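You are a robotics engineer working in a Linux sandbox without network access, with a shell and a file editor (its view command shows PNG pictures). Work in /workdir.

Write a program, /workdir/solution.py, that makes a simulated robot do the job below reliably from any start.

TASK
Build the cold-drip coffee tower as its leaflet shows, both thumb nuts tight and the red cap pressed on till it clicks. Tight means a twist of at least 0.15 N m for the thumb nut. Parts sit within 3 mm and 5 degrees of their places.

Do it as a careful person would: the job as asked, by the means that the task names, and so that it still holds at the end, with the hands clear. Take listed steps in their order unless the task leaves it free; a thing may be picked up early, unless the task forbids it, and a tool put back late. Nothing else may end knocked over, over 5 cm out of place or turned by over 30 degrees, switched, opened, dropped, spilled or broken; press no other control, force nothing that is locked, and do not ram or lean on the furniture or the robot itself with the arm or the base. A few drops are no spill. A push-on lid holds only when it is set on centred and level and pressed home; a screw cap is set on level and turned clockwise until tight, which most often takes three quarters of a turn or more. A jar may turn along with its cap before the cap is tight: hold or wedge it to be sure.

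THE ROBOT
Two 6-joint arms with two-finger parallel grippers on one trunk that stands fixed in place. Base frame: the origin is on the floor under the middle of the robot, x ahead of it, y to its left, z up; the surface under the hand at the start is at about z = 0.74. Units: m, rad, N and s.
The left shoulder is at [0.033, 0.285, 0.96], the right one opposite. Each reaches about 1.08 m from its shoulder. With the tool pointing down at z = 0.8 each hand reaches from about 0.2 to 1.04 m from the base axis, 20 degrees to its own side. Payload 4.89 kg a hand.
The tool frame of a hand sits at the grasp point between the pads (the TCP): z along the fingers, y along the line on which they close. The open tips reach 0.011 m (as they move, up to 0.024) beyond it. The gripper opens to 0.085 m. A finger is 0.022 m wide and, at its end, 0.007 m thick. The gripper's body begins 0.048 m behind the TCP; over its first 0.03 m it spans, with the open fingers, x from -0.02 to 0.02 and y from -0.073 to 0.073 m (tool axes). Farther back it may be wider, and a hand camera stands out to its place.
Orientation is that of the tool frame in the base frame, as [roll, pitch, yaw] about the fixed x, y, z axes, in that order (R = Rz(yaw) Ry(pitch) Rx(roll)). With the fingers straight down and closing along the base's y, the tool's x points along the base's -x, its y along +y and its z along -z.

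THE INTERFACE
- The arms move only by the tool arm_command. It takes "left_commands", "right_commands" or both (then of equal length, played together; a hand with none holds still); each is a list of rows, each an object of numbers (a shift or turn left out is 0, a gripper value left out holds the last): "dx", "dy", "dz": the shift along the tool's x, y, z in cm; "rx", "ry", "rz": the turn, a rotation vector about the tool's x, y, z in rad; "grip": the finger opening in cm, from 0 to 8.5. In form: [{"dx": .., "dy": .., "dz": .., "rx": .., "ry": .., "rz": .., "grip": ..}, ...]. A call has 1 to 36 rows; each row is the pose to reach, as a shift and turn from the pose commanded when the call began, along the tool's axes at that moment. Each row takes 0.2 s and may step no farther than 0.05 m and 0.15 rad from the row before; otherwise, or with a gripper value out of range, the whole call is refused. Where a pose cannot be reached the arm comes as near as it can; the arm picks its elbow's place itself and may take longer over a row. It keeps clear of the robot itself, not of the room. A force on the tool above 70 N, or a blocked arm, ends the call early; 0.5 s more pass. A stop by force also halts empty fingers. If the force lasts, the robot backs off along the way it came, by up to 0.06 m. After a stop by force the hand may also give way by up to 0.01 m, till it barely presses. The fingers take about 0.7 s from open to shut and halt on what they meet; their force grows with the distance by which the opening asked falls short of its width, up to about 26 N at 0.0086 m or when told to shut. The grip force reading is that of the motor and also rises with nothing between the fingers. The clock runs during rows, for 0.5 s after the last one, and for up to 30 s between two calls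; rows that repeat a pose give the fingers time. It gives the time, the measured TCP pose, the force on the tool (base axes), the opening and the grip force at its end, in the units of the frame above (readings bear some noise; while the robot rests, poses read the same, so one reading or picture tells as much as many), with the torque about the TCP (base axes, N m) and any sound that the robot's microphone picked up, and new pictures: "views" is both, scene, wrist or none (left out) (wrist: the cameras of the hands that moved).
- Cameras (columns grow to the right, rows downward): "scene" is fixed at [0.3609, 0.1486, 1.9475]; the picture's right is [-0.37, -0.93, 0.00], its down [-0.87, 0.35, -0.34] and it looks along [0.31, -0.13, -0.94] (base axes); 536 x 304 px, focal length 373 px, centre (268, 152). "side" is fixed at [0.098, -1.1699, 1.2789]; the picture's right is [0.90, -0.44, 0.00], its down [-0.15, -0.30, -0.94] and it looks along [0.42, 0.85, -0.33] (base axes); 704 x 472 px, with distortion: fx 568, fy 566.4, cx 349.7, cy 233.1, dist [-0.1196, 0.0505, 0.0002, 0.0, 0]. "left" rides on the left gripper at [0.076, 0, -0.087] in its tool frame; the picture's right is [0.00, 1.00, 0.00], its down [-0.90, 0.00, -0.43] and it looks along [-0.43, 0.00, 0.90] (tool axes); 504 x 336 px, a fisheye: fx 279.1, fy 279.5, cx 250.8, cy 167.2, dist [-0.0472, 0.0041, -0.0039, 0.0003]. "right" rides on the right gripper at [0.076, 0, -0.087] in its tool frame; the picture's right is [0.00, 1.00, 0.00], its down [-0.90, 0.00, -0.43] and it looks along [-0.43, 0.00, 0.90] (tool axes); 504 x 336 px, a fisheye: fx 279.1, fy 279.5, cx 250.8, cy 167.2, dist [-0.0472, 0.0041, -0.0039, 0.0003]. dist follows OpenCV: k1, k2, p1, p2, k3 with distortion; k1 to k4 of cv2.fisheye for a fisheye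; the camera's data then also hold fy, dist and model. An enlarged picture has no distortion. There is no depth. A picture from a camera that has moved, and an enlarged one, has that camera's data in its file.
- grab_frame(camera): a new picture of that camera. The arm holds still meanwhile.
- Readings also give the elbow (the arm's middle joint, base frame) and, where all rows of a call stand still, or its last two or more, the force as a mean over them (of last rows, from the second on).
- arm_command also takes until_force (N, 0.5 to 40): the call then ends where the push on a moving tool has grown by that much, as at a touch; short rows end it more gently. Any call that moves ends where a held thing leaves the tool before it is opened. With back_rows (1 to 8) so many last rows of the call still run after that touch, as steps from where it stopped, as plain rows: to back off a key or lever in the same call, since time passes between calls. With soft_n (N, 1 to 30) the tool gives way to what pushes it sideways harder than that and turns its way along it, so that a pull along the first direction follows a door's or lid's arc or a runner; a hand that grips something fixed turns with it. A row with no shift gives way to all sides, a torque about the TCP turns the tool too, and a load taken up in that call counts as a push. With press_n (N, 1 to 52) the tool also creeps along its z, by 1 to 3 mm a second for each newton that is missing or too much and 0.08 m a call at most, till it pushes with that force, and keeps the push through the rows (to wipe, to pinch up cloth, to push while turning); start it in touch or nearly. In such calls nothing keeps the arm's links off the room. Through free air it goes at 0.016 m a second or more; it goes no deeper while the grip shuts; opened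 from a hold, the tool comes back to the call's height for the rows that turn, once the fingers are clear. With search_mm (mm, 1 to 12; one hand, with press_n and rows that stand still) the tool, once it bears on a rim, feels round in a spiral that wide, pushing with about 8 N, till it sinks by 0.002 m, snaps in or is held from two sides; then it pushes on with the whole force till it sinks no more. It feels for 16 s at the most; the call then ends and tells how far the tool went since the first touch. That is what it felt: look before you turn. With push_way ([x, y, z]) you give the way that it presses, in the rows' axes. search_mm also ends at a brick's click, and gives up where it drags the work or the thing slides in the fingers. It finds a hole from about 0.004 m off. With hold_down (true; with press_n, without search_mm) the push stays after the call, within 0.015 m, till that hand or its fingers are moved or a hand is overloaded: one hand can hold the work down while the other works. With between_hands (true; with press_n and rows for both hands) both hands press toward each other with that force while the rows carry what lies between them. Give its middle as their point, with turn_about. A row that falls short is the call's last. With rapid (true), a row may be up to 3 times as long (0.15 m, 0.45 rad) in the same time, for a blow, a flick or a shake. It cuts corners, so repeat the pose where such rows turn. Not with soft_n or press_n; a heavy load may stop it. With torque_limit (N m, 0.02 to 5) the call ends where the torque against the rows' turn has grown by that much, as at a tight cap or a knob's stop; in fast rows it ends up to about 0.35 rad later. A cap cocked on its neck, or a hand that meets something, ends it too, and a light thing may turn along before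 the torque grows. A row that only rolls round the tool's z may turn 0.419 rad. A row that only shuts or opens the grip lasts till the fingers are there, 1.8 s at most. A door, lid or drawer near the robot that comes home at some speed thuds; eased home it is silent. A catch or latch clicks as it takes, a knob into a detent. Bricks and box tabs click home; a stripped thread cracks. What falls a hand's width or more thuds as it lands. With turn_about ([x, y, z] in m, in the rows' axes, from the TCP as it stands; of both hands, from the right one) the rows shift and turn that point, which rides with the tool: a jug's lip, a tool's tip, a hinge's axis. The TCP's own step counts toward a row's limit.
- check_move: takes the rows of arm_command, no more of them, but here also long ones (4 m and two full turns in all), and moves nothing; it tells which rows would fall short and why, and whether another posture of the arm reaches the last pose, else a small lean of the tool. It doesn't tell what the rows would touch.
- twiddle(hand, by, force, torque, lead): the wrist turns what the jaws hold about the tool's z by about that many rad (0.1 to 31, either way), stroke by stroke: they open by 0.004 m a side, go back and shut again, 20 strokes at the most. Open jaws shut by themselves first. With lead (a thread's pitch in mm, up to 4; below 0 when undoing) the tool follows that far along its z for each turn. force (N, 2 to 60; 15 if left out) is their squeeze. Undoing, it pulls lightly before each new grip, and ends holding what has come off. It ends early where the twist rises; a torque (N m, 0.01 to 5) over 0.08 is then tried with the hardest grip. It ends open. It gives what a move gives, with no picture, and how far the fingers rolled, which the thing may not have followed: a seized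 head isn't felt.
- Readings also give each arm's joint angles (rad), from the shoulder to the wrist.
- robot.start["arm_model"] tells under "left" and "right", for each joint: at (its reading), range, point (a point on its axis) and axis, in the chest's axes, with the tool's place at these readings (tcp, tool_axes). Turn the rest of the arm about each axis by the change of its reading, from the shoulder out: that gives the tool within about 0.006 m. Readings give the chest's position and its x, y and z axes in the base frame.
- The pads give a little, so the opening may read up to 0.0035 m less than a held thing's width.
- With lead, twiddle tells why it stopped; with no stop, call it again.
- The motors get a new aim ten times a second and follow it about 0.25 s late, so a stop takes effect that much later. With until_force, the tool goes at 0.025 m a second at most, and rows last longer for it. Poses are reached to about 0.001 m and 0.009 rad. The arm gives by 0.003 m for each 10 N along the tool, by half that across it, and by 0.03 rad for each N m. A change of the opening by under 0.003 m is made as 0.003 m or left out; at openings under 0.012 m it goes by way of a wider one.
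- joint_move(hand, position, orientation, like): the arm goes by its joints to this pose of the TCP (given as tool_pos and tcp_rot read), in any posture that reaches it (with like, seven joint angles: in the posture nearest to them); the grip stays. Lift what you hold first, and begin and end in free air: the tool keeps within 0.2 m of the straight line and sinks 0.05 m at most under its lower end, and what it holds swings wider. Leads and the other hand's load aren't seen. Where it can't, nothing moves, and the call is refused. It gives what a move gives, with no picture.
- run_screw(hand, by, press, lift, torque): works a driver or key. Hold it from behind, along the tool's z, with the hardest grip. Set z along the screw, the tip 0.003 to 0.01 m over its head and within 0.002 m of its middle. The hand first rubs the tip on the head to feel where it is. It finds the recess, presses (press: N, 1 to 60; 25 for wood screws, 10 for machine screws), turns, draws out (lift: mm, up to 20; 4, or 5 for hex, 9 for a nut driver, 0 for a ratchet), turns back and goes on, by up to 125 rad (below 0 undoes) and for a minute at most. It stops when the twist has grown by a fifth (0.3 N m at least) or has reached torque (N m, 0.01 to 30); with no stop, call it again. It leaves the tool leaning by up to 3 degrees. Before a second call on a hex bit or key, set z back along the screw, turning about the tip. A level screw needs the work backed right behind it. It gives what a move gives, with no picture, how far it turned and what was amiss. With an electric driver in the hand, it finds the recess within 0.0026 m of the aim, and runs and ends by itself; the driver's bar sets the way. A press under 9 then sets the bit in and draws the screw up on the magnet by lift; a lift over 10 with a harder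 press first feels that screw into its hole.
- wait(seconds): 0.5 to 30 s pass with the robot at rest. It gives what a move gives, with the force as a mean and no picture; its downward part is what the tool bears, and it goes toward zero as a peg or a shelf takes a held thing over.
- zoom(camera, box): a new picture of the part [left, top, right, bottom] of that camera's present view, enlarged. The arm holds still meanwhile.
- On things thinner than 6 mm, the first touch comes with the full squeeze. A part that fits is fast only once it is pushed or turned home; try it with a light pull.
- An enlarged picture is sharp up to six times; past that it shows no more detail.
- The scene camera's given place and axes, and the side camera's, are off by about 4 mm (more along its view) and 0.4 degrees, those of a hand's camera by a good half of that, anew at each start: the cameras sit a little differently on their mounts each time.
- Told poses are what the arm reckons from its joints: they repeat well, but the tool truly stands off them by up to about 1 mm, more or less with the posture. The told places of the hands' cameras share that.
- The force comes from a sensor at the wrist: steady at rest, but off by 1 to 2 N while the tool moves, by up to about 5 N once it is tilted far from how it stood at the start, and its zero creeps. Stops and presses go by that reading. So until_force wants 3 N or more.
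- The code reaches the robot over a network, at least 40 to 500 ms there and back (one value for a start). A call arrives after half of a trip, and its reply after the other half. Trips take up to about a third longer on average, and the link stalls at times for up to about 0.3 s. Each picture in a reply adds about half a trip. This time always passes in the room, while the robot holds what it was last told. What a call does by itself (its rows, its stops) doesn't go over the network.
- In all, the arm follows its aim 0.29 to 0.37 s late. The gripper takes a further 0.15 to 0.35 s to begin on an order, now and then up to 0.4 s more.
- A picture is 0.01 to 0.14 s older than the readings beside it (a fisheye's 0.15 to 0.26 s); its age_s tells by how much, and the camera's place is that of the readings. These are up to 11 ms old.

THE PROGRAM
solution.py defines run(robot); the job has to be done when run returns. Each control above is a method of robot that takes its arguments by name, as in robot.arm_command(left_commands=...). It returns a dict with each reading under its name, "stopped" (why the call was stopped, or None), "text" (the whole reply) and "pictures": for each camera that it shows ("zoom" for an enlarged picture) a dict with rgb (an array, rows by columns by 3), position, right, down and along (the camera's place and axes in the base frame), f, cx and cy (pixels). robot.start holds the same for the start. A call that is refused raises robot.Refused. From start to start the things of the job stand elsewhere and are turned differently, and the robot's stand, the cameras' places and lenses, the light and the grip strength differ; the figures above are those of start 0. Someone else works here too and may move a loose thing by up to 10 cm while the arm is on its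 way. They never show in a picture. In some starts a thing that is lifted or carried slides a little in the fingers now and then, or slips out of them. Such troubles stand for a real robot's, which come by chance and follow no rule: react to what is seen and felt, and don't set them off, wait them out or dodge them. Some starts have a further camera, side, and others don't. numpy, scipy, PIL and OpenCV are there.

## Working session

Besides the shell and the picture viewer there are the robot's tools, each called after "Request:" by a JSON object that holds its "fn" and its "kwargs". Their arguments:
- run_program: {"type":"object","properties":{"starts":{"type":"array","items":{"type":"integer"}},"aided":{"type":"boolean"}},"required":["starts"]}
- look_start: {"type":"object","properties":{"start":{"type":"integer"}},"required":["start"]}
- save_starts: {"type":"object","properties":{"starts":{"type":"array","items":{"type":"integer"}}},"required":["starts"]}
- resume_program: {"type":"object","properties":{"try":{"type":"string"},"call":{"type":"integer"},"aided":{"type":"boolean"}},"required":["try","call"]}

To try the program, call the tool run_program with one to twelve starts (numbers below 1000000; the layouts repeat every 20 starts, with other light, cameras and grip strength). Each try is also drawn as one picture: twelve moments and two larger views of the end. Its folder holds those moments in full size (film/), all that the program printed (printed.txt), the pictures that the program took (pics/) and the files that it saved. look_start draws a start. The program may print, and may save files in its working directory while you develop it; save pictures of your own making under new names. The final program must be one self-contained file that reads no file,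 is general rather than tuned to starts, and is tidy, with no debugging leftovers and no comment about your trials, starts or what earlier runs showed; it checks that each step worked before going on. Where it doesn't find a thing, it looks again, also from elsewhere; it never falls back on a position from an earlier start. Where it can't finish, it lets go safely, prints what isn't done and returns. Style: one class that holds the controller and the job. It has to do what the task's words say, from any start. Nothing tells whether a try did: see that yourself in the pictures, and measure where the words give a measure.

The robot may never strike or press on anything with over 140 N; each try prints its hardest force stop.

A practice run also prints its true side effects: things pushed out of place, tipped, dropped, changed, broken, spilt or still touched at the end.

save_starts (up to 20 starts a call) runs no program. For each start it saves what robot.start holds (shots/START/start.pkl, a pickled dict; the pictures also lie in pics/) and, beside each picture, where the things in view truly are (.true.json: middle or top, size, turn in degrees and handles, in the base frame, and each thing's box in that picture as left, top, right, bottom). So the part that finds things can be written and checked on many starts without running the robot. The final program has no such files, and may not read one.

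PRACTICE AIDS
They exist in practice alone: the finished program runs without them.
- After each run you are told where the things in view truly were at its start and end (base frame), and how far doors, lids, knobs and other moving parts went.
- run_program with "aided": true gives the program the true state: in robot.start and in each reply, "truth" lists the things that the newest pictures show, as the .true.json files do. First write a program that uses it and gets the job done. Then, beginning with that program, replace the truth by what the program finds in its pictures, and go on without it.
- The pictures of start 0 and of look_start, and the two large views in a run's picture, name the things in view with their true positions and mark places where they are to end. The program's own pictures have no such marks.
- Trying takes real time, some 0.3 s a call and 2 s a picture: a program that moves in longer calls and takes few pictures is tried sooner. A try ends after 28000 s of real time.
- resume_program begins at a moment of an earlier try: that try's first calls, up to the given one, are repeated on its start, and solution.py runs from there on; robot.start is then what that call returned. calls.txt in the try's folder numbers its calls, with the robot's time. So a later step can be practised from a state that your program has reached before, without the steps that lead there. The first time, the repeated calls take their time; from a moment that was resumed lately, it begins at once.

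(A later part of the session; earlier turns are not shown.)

```bash
cd /workdir && sed -n 420,830p core.py
```

```text
    columns = np.clip(np.rint(slides @ motion[:, :2].T).astype(int) + width + 1, 0, 2 * width + 2)
    scores = blurred[np.arange(len(blurred)), columns].sum(1) * (1 - 0.1 * ((slides / reach) ** 2).sum(1))
    return np.r_[slides[scores.argmax()], 0, 0, 0, 0]


def fisheye(tool, points):
    """Roughly where the camera of a hand at this pose shows the points."""
    rays = carried(np.linalg.inv(tool @ CAMERA), points)
    out = np.hypot(rays[:, 0], rays[:, 1]) + 1e-9
    angle = np.arctan2(out, rays[:, 2])
    return rays[:, :2] * (279.3 * angle * (1 - 0.047 * angle ** 2) / out)[:, None] + [251, 167]


def arm_state(hand, poses):
    """The arm's spare reach, its wrist's roll and points of its wrist at these tool poses."""
    side, along = SIDES[hand], poses[..., :3, 2]
    shoulder = np.array([0.06, 0.42 * side, 0.96])
    wrist = poses[..., :3, 3] - 0.242 * along - shoulder
    span = np.maximum(np.hypot(wrist[..., 0], wrist[..., 1]), 0.14)
    plane = np.arctan2(wrist[..., 1], wrist[..., 0]) + side * np.arcsin(0.134 / span)
    across = np.stack([-np.sin(plane), np.cos(plane), 0 * plane], -1)
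    link = np.cross(along, across)
    link /= np.linalg.norm(link, axis=-1, keepdims=True)
    joints = np.stack([wrist - 0.1 * link + offset * side * across for offset in (0, 0.067, 0.134)], -2)
    return Record(spare=0.817 - np.linalg.norm(joints[..., 2, :], axis=-1), joints=joints + shoulder,
                  roll=np.arctan2((poses[..., :3, 1] * link).sum(-1), -(poses[..., :3, 0] * link).sum(-1)))


def reachable(hand, poses, margin=0.012):
    arm = arm_state(hand, poses)
    return (arm.spare > margin) & (abs(arm.roll) < 3.02 - 10 * margin)


def wrist_room(heights, hand, poses):
    """How far the wrist stays above a map of heights at these tool poses."""
    below = np.array([(x, y, -2.4) for x in range(-2, 3) for y in range(-2, 3)]) * 0.025
    points = arm_state(hand, poses).joints[..., None, :] + below
    return (points[..., 2] - heights[cells_of(points)]).min((-2, -1))


class TowerBuilder:
    """The controller and the job. A step that goes wrong raises RuntimeError and is tried again."""

    def __init__(self, robot):
        self.robot = robot
        self.readings = dict(robot.start)
        self.mounts = {hand: np.eye(4) for hand in SIDES}
        self.tints = {hand: np.zeros(3) for hand in SIDES}
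        self.trays = {}
        self.pegs = []
        self.middle = None
        self.things = []
        self.tower = {}
        self.last_seen = {}
        self.failed_grips = []
        self.mistakes = []
        self.sounds = []
        self.load = None

    # ---- The robot ----

    def call(self, control, **arguments):
        reply = getattr(self.robot, control)(**arguments)
        self.readings.update(reply)
        self.sounds += [line for line in reply['text'].splitlines() if line.startswith('heard')]
        load = self.load
        if load:
            load.part.pose = self.tool(load.hand) @ load.offset
            if 'left the tool' in str(reply.get('stopped')) or self.opening(load.hand) < 0.4 * load.width:
                self.load = None
                self.forget(load.part)
                raise RuntimeError('it slipped out of the fingers')
        return reply

    def tool(self, hand):
        pose = shift(*self.readings[hand + '_tool_pos'])
        pose[:3, :3] = Rotation.from_euler('xyz', self.readings[hand + '_tcp_rot']).as_matrix()
        return pose

    def opening(self, hand):
        return float(np.clip(self.readings[hand + '_grip_width'], 0, 0.085))

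    def follow(self, hand, poses, opening=None, **options):
        """Moves the tool through the poses, a row each; gives the reason if it was stopped."""
        start = self.tool(hand)
        for first in range(0, len(poses), 22):
            back, rows = np.linalg.inv(start), []
            for start in poses[first:first + 22]:
                step = difference(back @ start, np.eye(4)) * [100, 100, 100, 1, 1, 1]
                rows.append(dict(zip(('dx', 'dy', 'dz', 'rx', 'ry', 'rz'), map(float, step))))
                if opening is not None:
                    rows[-1]['grip'] = float(opening * 100)
            stopped = self.call('arm_command', **{hand + '_commands': rows}, **options)['stopped']
            if stopped:
                return stopped
        return None

    def line(self, hand, goal):
        """Poses straight from the tool to goal, rolling the way round that the wrist allows."""
        start = self.tool(hand)
        change = start[:3, :3].T @ goal[:3, :3]
        roll = np.arctan2(change[1, 0] - change[0, 1], change[0, 0] + change[1, 1])
        way = difference(goal @ turn(z=-roll), start)
        for roll in (roll, roll - np.copysign(2 * np.pi, roll)):
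            count = int(max(np.linalg.norm(way[:3]) * 100, np.linalg.norm(way[3:]) * 20, abs(roll) * 20))
            poses = np.array([nudged(start, way * t) @ turn(z=roll * t)
                              for t in np.linspace(0, 1, count + 2)])
            if abs(np.diff(arm_state(hand, poses).roll)).max() < np.pi:
                break
        return poses

    def glide(self, hand, poses, opening=None):
        """Runs along densely set poses, easing in and out."""
        poses = [self.tool(hand), *poses[1:]]
        steps = np.array([difference(b, a) for a, b in zip(poses, poses[1:])])
        rows = np.maximum(np.linalg.norm(steps[:, :3], axis=1) / 0.04,
                          np.linalg.norm(steps[:, 3:], axis=1) / 0.125)
        passed = np.r_[0, np.cumsum(rows + 1e-9)]
        count = int(np.ceil(passed[-1])) + 2
        pace = np.minimum(np.minimum(np.arange(count) + 1, np.arange(count, 0, -1)), 2.5)
        marks = np.interp(np.cumsum(pace) / pace.sum() * passed[-1], passed, np.arange(len(poses)))
        marks = np.minimum(marks, len(steps) - 1e-9)
        stopped = self.follow(hand, [nudged(poses[int(m)], steps[int(m)] * (m % 1)) for m in marks], opening)
        if stopped:
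            raise RuntimeError(stopped)

    def move(self, hand, goal, opening=None):
        self.glide(hand, self.line(hand, goal), opening)

    def rise(self, hand, height):
        self.move(hand, shift(z=height) @ self.tool(hand))

    def feel(self, hand, goal, step=0.004, force=4.5):
        """Goes straight to goal in short steps, but no farther than the first touch, which it tells."""
        start = self.tool(hand)
        way = difference(goal, start)
        count = int(max(np.linalg.norm(way[:3]) / step, np.linalg.norm(way[3:]) / 0.04)) + 1
        return self.follow(hand, [nudged(start, way * (i + 1) / count) for i in range(count)], until_force=force)

    def press(self, hand, force, **options):
        """Presses straight down for two seconds."""
        down = [float(value) for value in -self.tool(hand)[2, :3]]
        self.follow(hand, [self.tool(hand)] * 10, press_n=force, push_way=down, **options)

    def grip(self, hand, opening):
        self.follow(hand, [self.tool(hand)], opening)

    def bulk(self, hand, opening):
        """Points all over the hand and what it holds, in the tool frame."""
        points = hand_points(round(opening, 3))
        if self.load and self.load.hand == hand:
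            return np.vstack([points, carried(self.load.offset, surface(self.load.part.kind, 4))])
        return points

    def obstacles(self, spared=None):
        """A map of the heights of all that stands on the table, with the leaflet behind the trays."""
        held = self.load and self.load.part
        trays = self.heights(self.trays.values())
        trays[cv2.erode(trays, np.ones((5, 5))) > TABLE + 0.005] = TABLE + 0.004
        others = [thing for thing in self.things if thing is not spared and thing is not held]
        heights = np.maximum(trays, self.heights(others + self.pegs))
        farthest = max((tray.pose[0, 3] for tray in self.trays.values()), default=1)
        behind = CORNER[0] + np.arange(CELLS[0]) * CELL - farthest
        return np.maximum(heights, TABLE + np.minimum(1.5 * (behind - 0.21), 0.26)[:, None]).astype(np.float32)

    def travel(self, hand, goal, opening=None):
        """Takes the hand over everything to goal, or to a safe height above it."""
        heights = np.maximum(widened(self.obstacles(), 7), TABLE + 0.11) + 0.015
        points = self.bulk(hand, max(opening or 0, self.opening(hand)))
        straight = self.line(hand, goal)
        count = np.arange(len(straight))
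        inward = np.array([0.06, 0.42 * SIDES[hand]]) - straight[:, :2, 3]
        for bow in (0, 0.06, 0.12, 0.2):
            poses = straight.copy()
            poses[:, :2, 3] += inward * bow * np.sin(np.pi * count / count[-1])[:, None]
            room = np.minimum(headroom(heights, poses, points), wrist_room(heights, hand, poses))
            safe = poses[:, 2, 3] - np.minimum(room, 0)
            crest = np.minimum(np.maximum.accumulate(safe), np.maximum.accumulate(safe[::-1])[::-1])
            poses[:, 2, 3] = (crest - 0.015 * np.maximum(abs(count - count[:, None]) - 2, 0)).max(1)
            if reachable(hand, poses[1:-1], 0.003).all():
                break
        climb, drop = poses[0, 2, 3] - straight[0, 2, 3], poses[-1, 2, 3] - safe[-1]
        if climb > 0.002:
            self.rise(hand, climb)
        self.glide(hand, poses, opening)
        if drop > 0.002:
            self.rise(hand, -drop)

    def park(self, hand):
        goal = hand_pose([0.45, 0.45 * SIDES[hand], 1.1], 0)
        if np.linalg.norm(difference(self.tool(hand), goal)) > 0.03:
            self.travel(hand, goal, 0.085)

    def make_way(self, hand):
        """Parks the other hand."""
        self.park(next(other for other in SIDES if other != hand))

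    # ---- Pictures ----

    def enlarge(self, hand, box):
        picture = self.call('zoom', camera=hand, box=[float(edge) for edge in box])['pictures']['zoom']
        return self.view(hand, picture)

    def view(self, hand, picture):
        told = shift(*picture['position'])
        axes = np.array([picture['right'], picture['down'], picture['along']]).T
        told[:3, :3] = Rotation.from_matrix(axes).as_matrix()
        lens = np.array([[picture['f'], 0, picture['cx'] - 0.5],
                         [0, picture.get('fy', picture['f']), picture['cy'] - 0.5], [0, 0, 1]])
        image = cv2.GaussianBlur(np.log(np.asarray(picture['rgb'], np.float32) + 25), (0, 0), 0.9)
        grain = 2.2 * np.percentile(np.linalg.norm(np.diff(cv2.blur(image, (1, 7)), axis=1), axis=2), 40) + 0.001
        return Record(hand=hand, told=told, lens=lens, image=image, grain=grain,
                      white=np.percentile(image[::4, ::4].mean(2), 80),
                      tool=self.tool(hand), opening=self.opening(hand))

    def look(self, hand, *things):
        """An enlarged picture that takes in these things."""
        pixels = fisheye(self.tool(hand), np.vstack([carried(thing.pose, surface(thing.kind, 10)) for thing in things]))
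        low, high = np.clip([pixels.min(0), pixels.max(0)], 0, [504, 336])
        half = np.minimum(max(np.max(high - low) / 2 + 12, 42), [252, 168])
        middle = np.clip((low + high) / 2, half, [504, 336] - half)
        return self.enlarge(hand, np.r_[middle - half, middle + half])

    def circle(self, hand, things, stations=((0.09, -0.9), (0.09, 0.9))):
        """Pictures of the things from stations above them, each a distance and a roll of the hand."""
        self.make_way(hand)
        points = np.vstack([carried(thing.pose, surface(thing.kind, 5)) for thing in things])
        aim, views = [*points[:, :2].mean(0), points[:, 2].max()], []
        outward = np.arctan2(aim[1] - 0.42 * SIDES[hand], aim[0] - 0.06)
        for distance, roll in stations:
            poses = np.array([hand_pose(aim, outward, lean) @ shift(z=-distance) @ turn(z=roll)
                              for lean in np.arange(0, 0.8, 0.1)])
            self.travel(hand, poses[np.r_[reachable(hand, poses[:-1]), True].argmax()], 0.085)
            views.append(self.look(hand, *things))
        return views

    def camera(self, view):
        return view.told @ self.mounts[view.hand]

    def project(self, view, points):
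        rays = carried(np.linalg.inv(self.camera(view)), points) @ view.lens.T
        return rays[:, :2] / np.maximum(rays[:, 2:], 1e-6)

    def visible(self, thing, eye, tool, opening, step):
        """The edges of a thing that neither the fingers nor other things hide from the eye."""
        own_eye = carried(np.linalg.inv(thing.pose), eye[None])[0]
        points, ways = outline(SHAPES[thing.kind], own_eye / MM, step)
        points, ways = carried(thing.pose, points), ways @ thing.pose[:3, :3].T
        local = carried(np.linalg.inv(tool), np.vstack([points, eye]))
        entry, leave = spans(hand_boxes(opening)[:7], local[-1], local[:-1])
        hidden = ((entry < leave) & (entry < 0.995) & (leave > 0)).any(1)
        for other in self.things:
            near = np.linalg.norm(other.pose[:2, 3] - thing.pose[:2, 3]) < 0.25
            if near and other is not thing:
                local = carried(np.linalg.inv(other.pose), np.vstack([points, eye])) / MM
                hidden |= hides(SHAPES[other.kind], local[:-1], local[-1])
        return points[~hidden], ways[~hidden]

    def edges(self, view, thing, width):
        """Looks across each edge of the thing in a picture, width pixels to either side.

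        Gives how far each edge point moves as the thing is nudged, in pixels, and the offsets
        and strengths of the picture's own edges there.
        """
        eye = self.camera(view)[:3, 3]
        step = max(0.7, 5 * np.linalg.norm(middle_of(thing) - eye) / view.lens[0, 0] / MM)
        points, ways = self.visible(thing, eye, view.tool, view.opening, step)
        pixels = self.project(view, points)
        slopes = np.stack([self.project(view, points + axis * 1e-4) - pixels for axis in np.eye(3)], 2) / 1e-4
        along = np.einsum('nij,nj->ni', slopes, ways)
        lengths = np.linalg.norm(along, axis=1)
        kept = ((pixels > 3) & (pixels < np.array(view.image.shape[1::-1]) - 4)).all(1)
        kept &= np.diff(np.cumsum(lengths * step * MM) // 6, prepend=0) > 0
        if kept.sum() < 12:
            return None
        points, pixels, slopes, along = points[kept], pixels[kept], slopes[kept], along[kept] / lengths[kept, None]
        across = along[:, ::-1] * [-1, 1]
        motion = np.einsum('ni,nij->nj', across, slopes)
        probes = pixels[:, None] + across[:, None] * np.arange(-width - 1.5, width + 2)[:, None]
        colours = sum(cv2.remap(view.image, (probes + along[:, None] * k).astype(np.float32), None,
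                                cv2.INTER_LINEAR, borderMode=cv2.BORDER_REPLICATE) for k in (-3, -1, 1, 3))
        contrast = np.linalg.norm(np.diff(colours / 4, axis=1), axis=2)
        before, at, after = contrast[:, :-2], contrast[:, 1:-1], contrast[:, 2:]
        strengths = np.clip(1 - view.grain / (at + 1e-9), 0, 1) * (at >= before) * (at > after)
        fraction = 0.5 * (before - after) / np.minimum(before - 2 * at + after, -1e-9)
        offsets = np.arange(-width, width + 1) + np.clip(fraction, -0.5, 0.5)
        return np.c_[motion, np.cross(points - thing.pose[:3, 3], motion)], offsets, strengths

    def fit(self, thing, views, reach, spread):
        """Lays the thing's edges on the pictures, looking up to reach aside of its pose.

        spread tells how far its height and its tilt may be off. Updates the pose and gives, for
        points evenly spaced along the edges, how well the pictures confirm each, from 0 to 1.
        """
        expected = thing.pose
        stiffness = np.array([0.02, 0.02, spread[0], spread[1], spread[1], 0.1]) ** -2.0
        for stage in range(3):
            scale = max(view.lens[0, 0] / np.linalg.norm(view.told[:3, 3] - expected[:3, 3]) for view in views)
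            width = int(reach * scale * 1.3) + 4
            found = [edges for edges in (self.edges(view, thing, width) for view in views) if edges]
            if not found:
                thing.pose = expected
                return np.zeros(12)
            motion, offsets, strengths = map(np.vstack, zip(*found))
            change = best_slide(motion, strengths, reach) if stage < 2 else np.zeros(6)
            drift = difference(thing.pose, expected)
            for blur in np.geomspace(max(width / 8, 2), 0.8, 10):
                weights = strengths * np.exp(-0.5 * ((offsets - (motion @ change)[:, None]) / blur) ** 2)
                total = weights.sum(1)
                trust = motion.T * (total / (total + 0.25) * 30 / len(total))
                targets = (weights * offsets).sum(1) / (total + 1e-9)
                change = np.linalg.solve(trust @ motion + np.diag(stiffness), trust @ targets - stiffness * drift)
            thing.pose = nudged(thing.pose, change)
            reach /= 3
        near = abs(offsets - (motion @ change)[:, None]) < 1.3
        return np.minimum((strengths * near).max(1) / 0.4, 1)

    def best_fit(self, thing, views, reach, spread, starts):
        """Fits from several poses, favouring the first; keeps the best and gives its share of confirmed edges."""
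        results = []
        for thing.pose in (starts[0], *starts):
            support = self.fit(thing, views, reach, (spread[0], spread[1] if results else spread[1] / 8))
            on_table = settled(thing.kind, thing.pose, TABLE)
            if on_table[2, 3] > thing.pose[2, 3] + 0.0007:
                thing.pose = on_table
                support = self.fit(thing, views, reach / 2, (0.0002, spread[1] / 8))
            results.append(((support - 0.4 - 0.015 * min(len(results), 2)).sum(), support.mean(), thing.pose))
        _, quality, thing.pose = max(results, key=lambda result: result[0])
        return quality

    def confirm(self, thing, views, reach, spread, starts=()):
        """Tells whether the pictures show the thing near its pose, and refines the pose if so."""
        before = thing.pose
        shown = self.best_fit(thing, views, reach, spread, [before, *starts]) > 0.48
        if not shown:
            thing.pose = before
        return shown

    # ---- Finding things ----

    def layer(self, view):
        """A picture as it would lie on the table, by millimetres, with the edges that no known thing explains."""
        camera, (height, width) = self.camera(view), view.image.shape[:2]
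        eye, frame = camera[:3, 3], np.array([*product((0, width), (0, height), [1])]) @ np.linalg.inv(view.lens).T
        frame = np.clip(cast(eye, carried(camera, frame), TABLE), eye[:2] - 0.42, eye[:2] + 0.42)
        corner, size = frame.min(0), (np.ptp(frame, axis=0) / MM).astype(int) + 1
        plane = np.array([[0, MM, corner[0]], [MM, 0, corner[1]], [0, 0, TABLE], [0, 0, 1]])
        mapping = view.lens @ np.linalg.inv(camera)[:3] @ plane
        flat, seen = (cv2.warpPerspective(image, mapping, size[::-1], flags=cv2.WARP_INVERSE_MAP | cv2.INTER_LINEAR)
                      for image in (view.image, np.ones((height, width), np.float32)))
        seen = cv2.erode(seen, np.ones((7, 7)), borderValue=0) > 0.99

        def marked(points):
            marks = np.zeros(size, np.uint8)
            marks[tuple(np.clip(np.rint((cast(eye, points, TABLE) - corner) / MM), 0, size - 1).astype(int).T)] = 1
            return widened(marks, 2)

        dx, dy = cv2.Sobel(flat, -1, 0, 1), cv2.Sobel(flat, -1, 1, 0)
        power, covered = (dx * dx + dy * dy).sum(2), np.zeros(size, np.uint8)
        weight = seen / (power + 12 * np.median(power[seen]) + 1e-4)
        for thing in [*self.trays.values(), *self.things]:
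            weight *= 1 - marked(self.visible(thing, eye, view.tool, view.opening, 1.5)[0])
        for thing in self.things:
            covered |= marked(carried(thing.pose, surface(thing.kind, 3)))
        edges = np.dstack([(dx * dx - dy * dy).sum(2) * weight, 2 * (dx * dy).sum(2) * weight, seen])
        return Record(eye=eye, corner=corner, colours=self.colours(view, flat).astype(np.float16), covered=covered,
                      edges=cv2.GaussianBlur(edges.astype(np.float32), (0, 0), 1.0))

    def chart(self, views):
        return Record(views=views, layers=[self.layer(view) for view in views], spectra={})

    def spectrum(self, chart, level):
        """The spectrum of all the pictures' edges, taken to lie this many cells above the table."""
        if level not in chart.spectra:
            total = sum(raised(layer, layer.edges, TABLE + level * CELL) for layer in chart.layers)
            chart.spectra[level] = fft.fft2((total[..., 0] + 1j * total[..., 1]) / np.maximum(total[..., 2], 1))
        return chart.spectra[level]

    def guesses(self, chart, kind, rests, count):
        """The poses at which a shape's edges best match the chart, from its resting poses."""
        best, choice = np.zeros(CELLS), np.zeros(CELLS, int)
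        for number, rest in enumerate(rests):
            points, ways = outline(SHAPES[kind], np.linalg.inv(rest)[:3, 2] * 2000 + [0.1, 0, 0], 1.0)
            points, ways = carried(rest, points), ways @ rest[:3, :3].T
            cells = np.rint((points - [0, 0, TABLE]) / CELL).astype(int)
            cells[:, 2] = cells[:, 2] // 2 * 2
            normals = (ways[:, 1] - 1j * ways[:, 0]) ** 2
            total = 0
            for level in np.unique(cells[abs(normals) > 0.5, 2]):
                stencil, here = np.zeros(CELLS, np.complex64), cells[:, 2] == level
                np.add.at(stencil, tuple(cells[here, :2].T), normals[here])
                total = total + self.spectrum(chart, level) * fft.fft2(stencil).conj()
            match = fft.ifft2(total).real / abs(normals).sum()
            choice[match > best] = number
            best = np.maximum(best, match)
        tops = best * (best == ndimage.maximum_filter(best, 3))
        return [(best[tuple(peak)], shift(*(CORNER + peak * CELL)) @ rests[choice[tuple(peak)]])
                for peak in peaks(tops, 4, count)]

    def spots(self, chart, kind, count):
        """The places on the table with the most unexplained edges in the colour of a kind of thing."""
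        total = 0
        for layer in chart.layers:
            alike = widened(likeness(kind, layer.colours).astype(np.float32), 2)
            clear = layer.edges[..., 2] * (1 - 0.9 * layer.covered)
            signs = np.dstack([np.hypot(layer.edges[..., 0], layer.edges[..., 1]) * alike * clear, clear])
            total = total + raised(layer, signs.astype(np.float32), TABLE + 0.015)
        total = cv2.GaussianBlur(total, (0, 0), np.ptp(surface(kind, 5), axis=0).max() / 3.5 / CELL)
        places = CORNER + np.moveaxis(np.indices(CELLS), 0, 2) * CELL
        x, y = np.moveaxis(places - self.middle, 2, 0)
        scores = total[..., 0] / (total[..., 1] + 0.5) * self.nearness(kind, places) * (x > -0.22) * (abs(y) < 0.6)
```

```bash
cd /workdir && sed -n 830,1220p core.py
```

```text
        scores = total[..., 0] / (total[..., 1] + 0.5) * self.nearness(kind, places) * (x > -0.22) * (abs(y) < 0.6)
        scores *= np.where(self.obstacles() < TABLE + 0.03, 1, np.where(x < 0.2, 0.5, 0.1))
        return [places[tuple(peak)] for peak in peaks(scores, 30, count)]

    def matches(self, chart, kind, spot):
        """The poses near a spot, at any tilt, at which a shape's edges best match the chart."""
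        level, lifts, size, reach = TABLE + 0.025, np.arange(0.001, 0.026, 0.006), 128, 24
        eyes, spectra, found = [], [], []
        for layer in chart.layers:
            edges = cv2.GaussianBlur(layer.edges * (1 - layer.covered[..., None] * np.float32([0.7, 0.7, 0])), (0, 0), 1.2)
            maps = np.array([raised(layer, edges, level + lift, spot - size / 2 * CELL, (size, size)) for lift in lifts])
            if maps[0, size // 2, size // 2, 2] > 0.5:
                eyes.append(layer.eye - [*spot, 0])
                spectra.append(fft.fft2(maps[..., 0] + 1j * maps[..., 1]))
        near, spectra = slice(size // 2 - reach, size // 2 + reach + 1), np.array(spectra)
        for pose in attitudes(kind) if eyes else ():
            stencils = np.zeros((len(eyes), size, size), np.complex64)
            for eye, stencil in zip(eyes, stencils):
                direction = (eye - [0, 0, level]) @ pose[:3, :3]
                points, ways = far_outline(kind, *np.rint(6 * direction / np.linalg.norm(direction)))
                places = cast(eye, carried(pose, points), level)
                ways = (cast(eye, carried(pose, points + ways * MM), level) - places) @ [-1j, 1] / MM
                np.add.at(stencil, tuple(np.rint(places / CELL).astype(int).T), ways ** 2 / (abs(ways) + 0.01))
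            match = fft.ifft2((spectra * fft.fft2(stencils).conj()[:, None]).sum(0)).real[:, near, near]
            lift, *cell = np.unravel_index(match.argmax(), match.shape)
            found.append((match.max() / np.sqrt(abs(stencils).sum()),
                          shift(*spot + (np.array(cell) - reach) * CELL, lifts[lift]) @ pose))
        best = []
        for _, pose in sorted(found, key=lambda entry: -entry[0]):
            if len(best) < 8 and all(np.linalg.norm(difference(pose, other) * [20, 20, 20, 1, 1, 0]) > 0.25 for other in best):
                best.append(pose)
        return best

    def heights(self, things):
        """A map of how high these things stand."""
        heights = np.full(CELLS, TABLE, np.float32)
        for thing in things:
            points = carried(thing.pose, surface(thing.kind, 1.4))
            np.maximum.at(heights, cells_of(points), points[:, 2].astype(np.float32))
        return heights

    def colours(self, view, values):
        """Values of a picture as colours like those in COLOURS."""
        red, green, blue = np.moveaxis(values, -1, 0)
        return np.stack([red - green, blue - green, (red + green + blue) / 3 - view.white], -1) - self.tints[view.hand]

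    def colour(self, views, thing):
        """The thing's colour, or None if no picture shows it."""
        points, found = carried(thing.pose, surface(thing.kind, 5)), []
        for view in views:
            pixels = np.rint(self.project(view, points)).astype(int)
            pixels = pixels[((pixels >= 0) & (pixels < view.image.shape[1::-1])).all(1)]
            if len(pixels) > 0.3 * len(points):
                found.append(self.colours(view, np.median(view.image[pixels[:, 1], pixels[:, 0]], 0)))
        return np.median(found, 0) if found else None

    def nearness(self, kind, places):
        """How near places are to where a kind of thing was lost, from 0 to 1."""
        away = places - self.last_seen[kind][:2, 3] if kind in self.last_seen else 0 * places
        return 1 / (1 + (away ** 2).sum(-1) / 0.2 ** 2)

    def is_apart(self, thing, others):
        """Tells whether the thing's foot stands beside the others, given as a map of heights."""
        points = carried(thing.pose, surface(thing.kind, 5))
        foot = points[points[:, 2] < points[:, 2].min() + 0.01]
        return (others[cells_of(foot)] > foot[:, 2] + 0.006).mean() < 0.25

    def find(self, chart, kind):
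        """The best match for a kind of thing that stands upright in a tray, or None."""
        others, ranked = self.heights(self.things), []
        for match, pose in self.guesses(chart, kind, rests(kind, 0, TABLE + (0.009 if 'shelf' in kind else 0.003)), 30):
            thing = Record(kind=kind, pose=pose)
            colour = self.colour(chart.views, thing)
            if colour is not None and self.is_apart(thing, others):
                ranked.append((match * likeness(kind, colour), thing))
        ranked.sort(key=lambda entry: -entry[0])
        found = []
        for match, thing in ranked[:4]:
            if match > 0.5 * ranked[0][0]:
                starts = [thing.pose, settled(kind, thing.pose, TABLE)]
                quality = self.best_fit(thing, self.showing(chart.views, thing), 0.007, (0.004, 0.06), starts)
                thing.score = match ** 0.5 * quality ** 2
                if thing.score > 0.1 and self.is_apart(thing, others):
                    found.append(thing)
        return max(found, key=lambda thing: thing.score, default=None)

    def find_parts(self, chart):
        """Finds the parts that stand upright in the trays; of two claims to one spot the clearer wins."""
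        finds = {kind: self.find(chart, kind) for kind in COLOURS}
        while any(finds.values()):
            part = max(filter(None, finds.values()), key=lambda part: part.score)
            if self.is_apart(part, self.heights(self.things)):
                self.things.append(part)
            finds[part.kind] = self.find(chart, part.kind) if part.kind in self.missing() else None

    def finds(self, chart, kind):
        """The likeliest things of a kind that the chart suggests, however they lie."""
        others, found = self.heights(self.things), []
        for number, spot in enumerate(self.spots(chart, kind, 20)):
            if number >= 3 and any(thing.score > 0.4 for thing in found):
                break
            starts = self.matches(chart, kind, spot)
            if not starts:
                continue
            thing = Record(kind=kind, pose=starts[0])
            if np.linalg.norm(middle_of(thing)[:2] - spot) > 0.015:
                starts = self.matches(chart, kind, middle_of(thing)[:2]) or starts
            views = self.showing(chart.views, thing)
            quality = self.best_fit(thing, views, 0.007, (0.004, 0.08), starts) if views else 0
            colour = self.colour(views, thing)
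            if colour is not None and self.is_apart(thing, others) and not self.is_mistake(thing):
                thing.score = quality ** 2 * (likeness(kind, colour) * self.nearness(kind, thing.pose[:2, 3])) ** 0.5
                found.append(thing)
        return sorted(found, key=lambda thing: -thing.score)[:3]

    def is_mistake(self, thing):
        """Tells whether a close look has already shown that nothing of the kind lies like this."""
        return any(other.kind == thing.kind and abs(other.pose[:3, 3] - thing.pose[:3, 3]).max() < 0.006
                   and other.pose[:3, 2] @ thing.pose[:3, 2] > 0.98 for other in self.mistakes)

    def showing(self, views, thing, share=0.15):
        """The pictures that take in at least this share of the thing."""
        points = carried(thing.pose, surface(thing.kind, 10))
        return [view for view in views if (abs(self.project(view, points) / view.image.shape[1::-1] - 0.5)
                                           < 0.5).all(1).mean() > share]

    def find_tray(self, hand, views):
        """Measures the tray on a hand's side in that hand's pictures, finding it first if need be."""
        tray = self.trays.get(hand)
        if not tray or not self.confirm(tray, self.showing(views, tray), 0.005, (0.0002, 0.001)):
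            (_, pose), = self.guesses(self.chart(views), 'tray', rests('tray', 0, TABLE), 1)
            tray = self.trays[hand] = Record(kind='tray', pose=pose)
            self.fit(tray, self.showing(views, tray), 0.005, (0.0002, 0.001))

    def solve_mount(self, hand, views, base):
        """Finds how the hand's camera truly sits, from pictures of the base; gives the misfit."""
        marks = np.array([(x, y, 0.022) for x in (-0.08, 0, 0.08) for y in (-0.05, 0.05)])
        seen = []
        for view in views:
            alone = Record(kind='base', pose=base.pose)
            if self.fit(alone, [view], 0.014, (0.005, 0.02)).mean() < 0.5:
                return np.inf
            seen.append(carried(np.linalg.inv(self.camera(view)) @ alone.pose, marks))

        def misfit(values):
            mount, pose = nudged(np.eye(4), values[:6]), nudged(base.pose, values[6:])
            rays = [carried(np.linalg.inv(view.told @ mount) @ pose, marks) for view in views]
            errors = [(a[:, :2] / a[:, 2:] - b[:, :2] / b[:, 2:]) * a[:, 2:] / 0.0004 for a, b in zip(rays, seen)]
            return np.r_[np.ravel(errors), values / np.r_[[0.003] * 3, [0.005] * 3, 1, 1, 1e-5, 1e-4, 1e-4, 1]]

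        best = optimize.least_squares(misfit, np.zeros(12), x_scale=0.001)
        self.mounts[hand], base.pose = nudged(np.eye(4), best.x[:6]), nudged(base.pose, best.x[6:])
        return 0.0004 * np.sqrt(np.mean(best.fun[:-12] ** 2))

    def survey(self, hand, wide=False):
        """Pictures from above of the hand's side of the table and of its middle."""
        self.make_way(hand)
        side, views = SIDES[hand], []
        for number in range(5):
            x = (0.54, 0.83)[number % 2] if wide else (0.66, 0.76)[number % 2]
            self.travel(hand, hand_pose([x, 0.065 + side * 0.14 * (4 - number), 1.08], side * np.pi / 2))
            views += [self.enlarge(hand, [left, 0, left + 196, 196]) for left in (70, 238)]
        return views

    def calibrate(self, hand, base):
        """Looks at the base from four sides to learn how the hand's camera sits."""
        views = self.circle(hand, [base], ((0.215, 0), (0.095, 0), (0.095, 2.1), (0.095, -2.1)))
        self.rise(hand, 0.08)
        if self.solve_mount(hand, views, base) > 0.0006:
            raise RuntimeError('the base was not seen clearly')

    def base_guesses(self, views):
        return [pose for _, pose in self.guesses(self.chart(views), 'base', rests('base', 0, TABLE + 0.008), 4)]

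    def take_stock(self):
        """Finds the base, the trays and the parts; on the way it learns each camera's place and tint."""
        self.park('left')
        surveys = {hand: self.survey(hand) for hand in SIDES}
        views = sum(surveys.values(), [])
        base = Record(kind='base', pose=self.base_guesses(views)[0])
        for hand in reversed(SIDES):
            self.calibrate(hand, base)
        chart = self.chart(views)
        for hand in SIDES:
            self.find_tray(hand, surveys[hand])
            self.tints[hand] += self.colour(surveys[hand], self.trays[hand])
        self.middle = np.mean([tray.pose[:2, 3] for tray in self.trays.values()], 0)
        self.things, self.tower = [base], {0: base}
        self.find_parts(chart)
        self.pegs = [Record(kind='peg', pose=part.pose) for part in self.loose() if part.kind in ON_PEGS]
        for step in self.pending():
            self.search(step)

    def pending(self):
        return [step for step in STEPS if step.number not in self.tower]

    def loose(self):
        """The parts that have been found and are not yet built in."""
        return [thing for thing in self.things if not any(thing is other for other in self.tower.values())]

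    def missing(self):
        """The kinds of the parts that are still to be found."""
        kinds = Counter(step.kind for step in self.pending()) - Counter(part.kind for part in self.loose())
        return list(kinds.elements())

    def forget(self, part):
        self.last_seen[part.kind] = part.pose
        self.things = [thing for thing in self.things if thing is not part]

    def agreement(self, thing, views):
        """The share of a thing's edges that the pictures confirm, each allowed its own small error."""
        return np.hstack([self.fit(Record(kind=thing.kind, pose=thing.pose), [view], 0.002, (0.001, 0.02))
                          for view in views]).mean()

    def recognise(self, thing, views):
        """Tells whether close pictures show the thing about where it is, in any attitude, and sets its pose."""
        def is_alike():
            colour = self.colour(views, thing)
            return colour is not None and likeness(thing.kind, colour) > 0.15

        starts = self.matches(self.chart(views), thing.kind, middle_of(thing)[:2])
        self.best_fit(thing, views, 0.006, (0.004, 0.08), [thing.pose, *starts])
        if np.ptp(surface(thing.kind, 5), axis=0).max() < 0.06 and is_alike() and self.agreement(thing, views) < 0.72:
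            # A small thing shows much the same outline however it lies.
            trials = [Record(kind=thing.kind, pose=pose) for pose in attitudes(thing.kind)]
            for trial in trials:
                trial.pose = shift(*middle_of(thing) - middle_of(trial)) @ trial.pose
                trial.score = (self.fit(trial, views, 0.005, (0.004, 0.12)) - 0.4).sum()
            starts = [trial.pose for trial in sorted(trials, key=lambda trial: -trial.score)[:10]]
            self.best_fit(thing, views, 0.004, (0.004, 0.12), [thing.pose, *starts])
        return is_alike() and self.agreement(thing, views) > 0.6

    def examine(self, find):
        """Looks at a find closely from three sides, and takes it on if it is there."""
        part = Record(kind=find.kind, pose=find.pose)
        views = self.circle('left' if part.pose[1, 3] > 0.03 else 'right', [part], ((0.09, -1.8), (0.09, 0), (0.09, 1.8)))
        if self.recognise(part, views) and self.is_apart(part, self.heights(self.loose())):
            self.things.append(part)
        else:
            self.mistakes.append(find)

    def search(self, step):
        """Looks for the parts whose place is not known, in ever more pictures and at ever fainter signs."""
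        toward = self.last_seen[step.kind][1, 3] - self.middle[1] if step.kind in self.last_seen else SIDES[step.hand]
        hands, finds = sorted(SIDES, key=lambda hand: -toward * SIDES[hand]), []
        for (wide, hand), least in zip(product((False, True), hands), (0.3, 0.15, 0.15, 0.08)):
            if step.kind not in self.missing():
                return
            views = self.survey(hand, wide)
            self.find_tray(hand, views)
            for part in self.loose():
                showing = self.showing(views, part, 0.9)
                if showing and not self.confirm(part, showing, 0.005, (0.001, 0.02)):
                    self.forget(part)
            chart = self.chart(views)
            finds += [find for kind in dict.fromkeys(self.missing()) for find in self.finds(chart, kind)]
            for find in sorted(finds, key=lambda find: -find.score):
                if (find.score > least and find.kind in self.missing() and not self.is_mistake(find)
                        and self.is_apart(find, self.heights(self.things))):
                    self.examine(find)

    def move_tower(self, pose):
        """Takes it that the base, with all that is built on it, has slid to this pose."""
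        base = self.tower[0].pose
        change = nudged(base, difference(pose, base) * [1, 1, 0, 0, 0, 1]) @ np.linalg.inv(base)
        for thing in self.tower.values():
            thing.pose = change @ thing.pose

    def follow_tower(self, views):
        """Measures where the tower stands by its base; tells whether the pictures show that."""
        base = self.tower[0]
        before = base.pose
        shown = self.fit(base, views, 0.007, (0.001, 0.003)).mean() > 0.65
        after, base.pose = base.pose, before
        if shown:
            self.move_tower(after)
        return shown

    def find_tower(self, hand):
        """Finds the tower anew, not far from where it stood."""
        before, views = self.tower[0].pose, self.survey(hand)
        known, self.things = self.things, self.loose()
        guesses, self.things = self.base_guesses(views), known
        for pose in guesses:
            self.move_tower(pose if pose[:3, 0] @ before[:3, 0] > 0 else pose @ turn(z=np.pi))
            if np.linalg.norm(pose[:2, 3] - before[:2, 3]) < 0.2 and self.follow_tower(self.showing(views, self.tower[0])):
                return
        self.move_tower(before)

    def check_tower(self, hand, step):
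        """Measures the tower with empty hands; what the step builds on is built again if it is gone."""
        views = self.circle(hand, self.tower.values())
        if not self.follow_tower(views):
            self.find_tower(hand)
            views = self.circle(hand, self.tower.values())
        for number in filter(None, step.on):
            if not self.confirm(self.tower[number], views, 0.005, (0.002, 0.02)):
                self.forget(self.tower.pop(number))

    # ---- Planning ----

    def seat(self, step):
        """Where the step's part belongs, going by the parts that it sits on."""
        along = step.x - np.mean([STEPS[i].x for i in step.on])
        spots = np.array([self.tower[i].pose @ [along, 0, step.z - STEPS[i].z, 1] for i in step.on])
        x, y = spots[0, :2] - spots[-1, :2] if 'shelf' in step.kind else self.tower[0].pose[:2, 0]
        return shift(*spots.mean(0)[:2], TABLE + step.z) @ turn(z=np.arctan2(y, x))

    def maps(self, part):
        """What a hand that goes for this part should keep above, and how much each matters."""
        heights, trays = self.obstacles(part), self.heights(self.trays.values())
        return [(20, widened(heights, 1)), (25, cv2.erode(heights, np.ones((3, 3)))), (3, widened(trays, 1)),
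                (4, widened(heights, 2)), (1.5, widened(heights, 4)), (0.5, widened(heights, 7))]

    def awkwardness(self, hand, poses, opening, maps, lift):
        """What speaks against each tool pose: things in the way, reach up to lift above it, lean, roll."""
        lean, raised = np.arccos(np.clip(-poses[:, 2, 2], -1, 1)), shift(z=lift) @ poses
        arm = arm_state(hand, raised)
        cost = 0.15 * abs(arm.roll) + 30 * np.maximum(0.04 - arm.spare, 0) + 8 * np.maximum(lean - 0.8, 0)
        able = (lean < 1.02) & reachable(hand, poses) & reachable(hand, raised, 0.004)
        if maps:
            points = carried(poses[able], hand_points(round(opening, 3)))
            cells = cells_of(points)
            for weight, heights in maps:
                cost[able] += weight * np.clip((heights[cells] - points[..., 2]).max(-1) / 0.003, 0, 1)
            cost[able] += 20 * (wrist_room(maps[-1][1], hand, poses[able]) < 0)
        return cost + NEVER * ~able

    def placing(self, hand, step, held, width, maps):
        """The cost of seating a part that is held by this tool pose, and the best turn of the seat."""
        seat = self.seat(step)
        entry = maps[0][1][cells_of(carried(seat, surface(step.kind, 5)))].max() - seat[2, 3]
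        poses = seat @ spins(step.kind) @ held
        cost = self.awkwardness(hand, poses, width + 0.005, maps, entry + 0.02)
        ahead = shift(z=entry + 0.03) @ poses @ shift(x=-0.07)
        cost += 2 * ~reachable(hand, ahead) * ('shelf' not in step.kind) + 4 * (hand != step.hand)
        return cost.min(), spins(step.kind)[cost.argmin()]

    def least_placing(self, step, maps):
        """For each hand, the cost of seating the step's part with the best of all grips."""
        return {hand: min(grip.cost + self.placing(hand, step, grip.pose, grip.width, maps)[0]
                          for grip in grips(step.kind)) for hand in SIDES}

    def stands(self, step, found, maps):
        """Poses beside the trays, as upright as the part was found, and how ill each suits the next grip."""
        spots = np.array([shift(*self.middle + [x, y]) for x in np.linspace(-0.14, 0.16, 9)
                          for y in (*np.linspace(-0.135, 0.135, 7), -0.515, 0.515)])
        turns = np.array([turn(z=heading) for heading in np.linspace(0, 2 * np.pi, 16, endpoint=False)])
        grip, points, least = grips(step.kind)[0], surface(step.kind, 8), self.least_placing(step, maps)
        poses, costs, top = [], [], [0, 0, GRIPS[step.kind][-1] * MM]
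        for tilt in (tilt for tilt in tilts(step.kind)[:2] if np.cos(tilt) > found[2, 2] - 0.5):
            resting = (spots[:, None] @ turns @ rests(step.kind, tilt, TABLE)[0]).reshape(-1, 4, 4)
            hands = resting @ (hand_pose(top, 0, tilt - 0.8) @ shift(z=-0.03) if tilt else grip.pose)
            cost = np.min([self.awkwardness(hand, hands, grip.opening, maps, 0.1) + least[hand] for hand in SIDES], 0)
            cost = cost.reshape(len(spots), -1) - min(least.values())
            # The valve has no foot to stand on.
            cost = cost + 7 if tilt else cost.min(1, keepdims=True) + 0 * cost + NEVER * (step.kind == 'valve')
            x, y = np.moveaxis(carried(resting, points)[..., :2] - self.middle, 2, 0)
            crowded = headroom(widened(maps[-1][1], 7), resting, points) < -0.002
            edge = np.minimum(x + 0.18, 0.565 - abs(y)).min(1)
            costs.append(cost.ravel() + NEVER * (crowded | (edge < 0)) + 50 * np.maximum(0.08 - edge, 0))
            poses.append(resting)
        return Record(poses=np.vstack(poses), costs=np.hstack(costs))

    def standing(self, hand, held, opening, stands, maps):
        """The cost of putting down a part that is held by this tool pose, and the best stand for it."""
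        poses = stands.poses @ held
        likely = np.argsort(stands.costs + self.awkwardness(hand, poses, opening, [], 0.1))[:64]
        cost = stands.costs[likely] + self.awkwardness(hand, poses[likely], opening, maps, 0.1)
        return cost.min(), stands.poses[likely[cost.argmin()]]

    def failures(self, poses):
        """How many of the grips that have failed in this step each tool pose resembles."""
        return sum((np.linalg.norm(poses[:, :2, 3] - pose[:2, 3], axis=1) < 0.02) & (poses[:, 2, 3] < pose[2, 3] + 0.003)
                   & (abs((poses[:, :3, 1:3] * pose[:3, 1:3]).sum(1)) > 0.88).all(1) for pose in self.failed_grips)

    def best_grip(self, part, choices, maps, afterwards):
        """The hand and grip that cost least, counting what afterwards asks for getting rid of the part."""
        best, poses = Record(total=np.inf), part.pose @ spins(part.kind)
        lift = max(TABLE + 0.13 - carried(part.pose, surface(part.kind, 5))[:, 2].min(), 0.03)
        for grip, hand in product(sorted(choices, key=lambda grip: grip.cost), SIDES):
            if grip.cost < best.total - 0.3:
                cost = grip.cost + self.awkwardness(hand, poses @ grip.pose, grip.opening, maps, lift)
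                cost += 6 * self.failures(poses @ grip.pose)
                total = cost.min() + (afterwards(hand, grip) if cost.min() < min(best.total, NEVER) else NEVER)
                if total < best.total:
                    best = Record(total=total, hand=hand, part=part, pose=poses[cost.argmin()], grip=grip)
        return best

    def plan(self, step, part, detours):
        """How to take the part: straight to its seat, or else to a better place on the table."""
```

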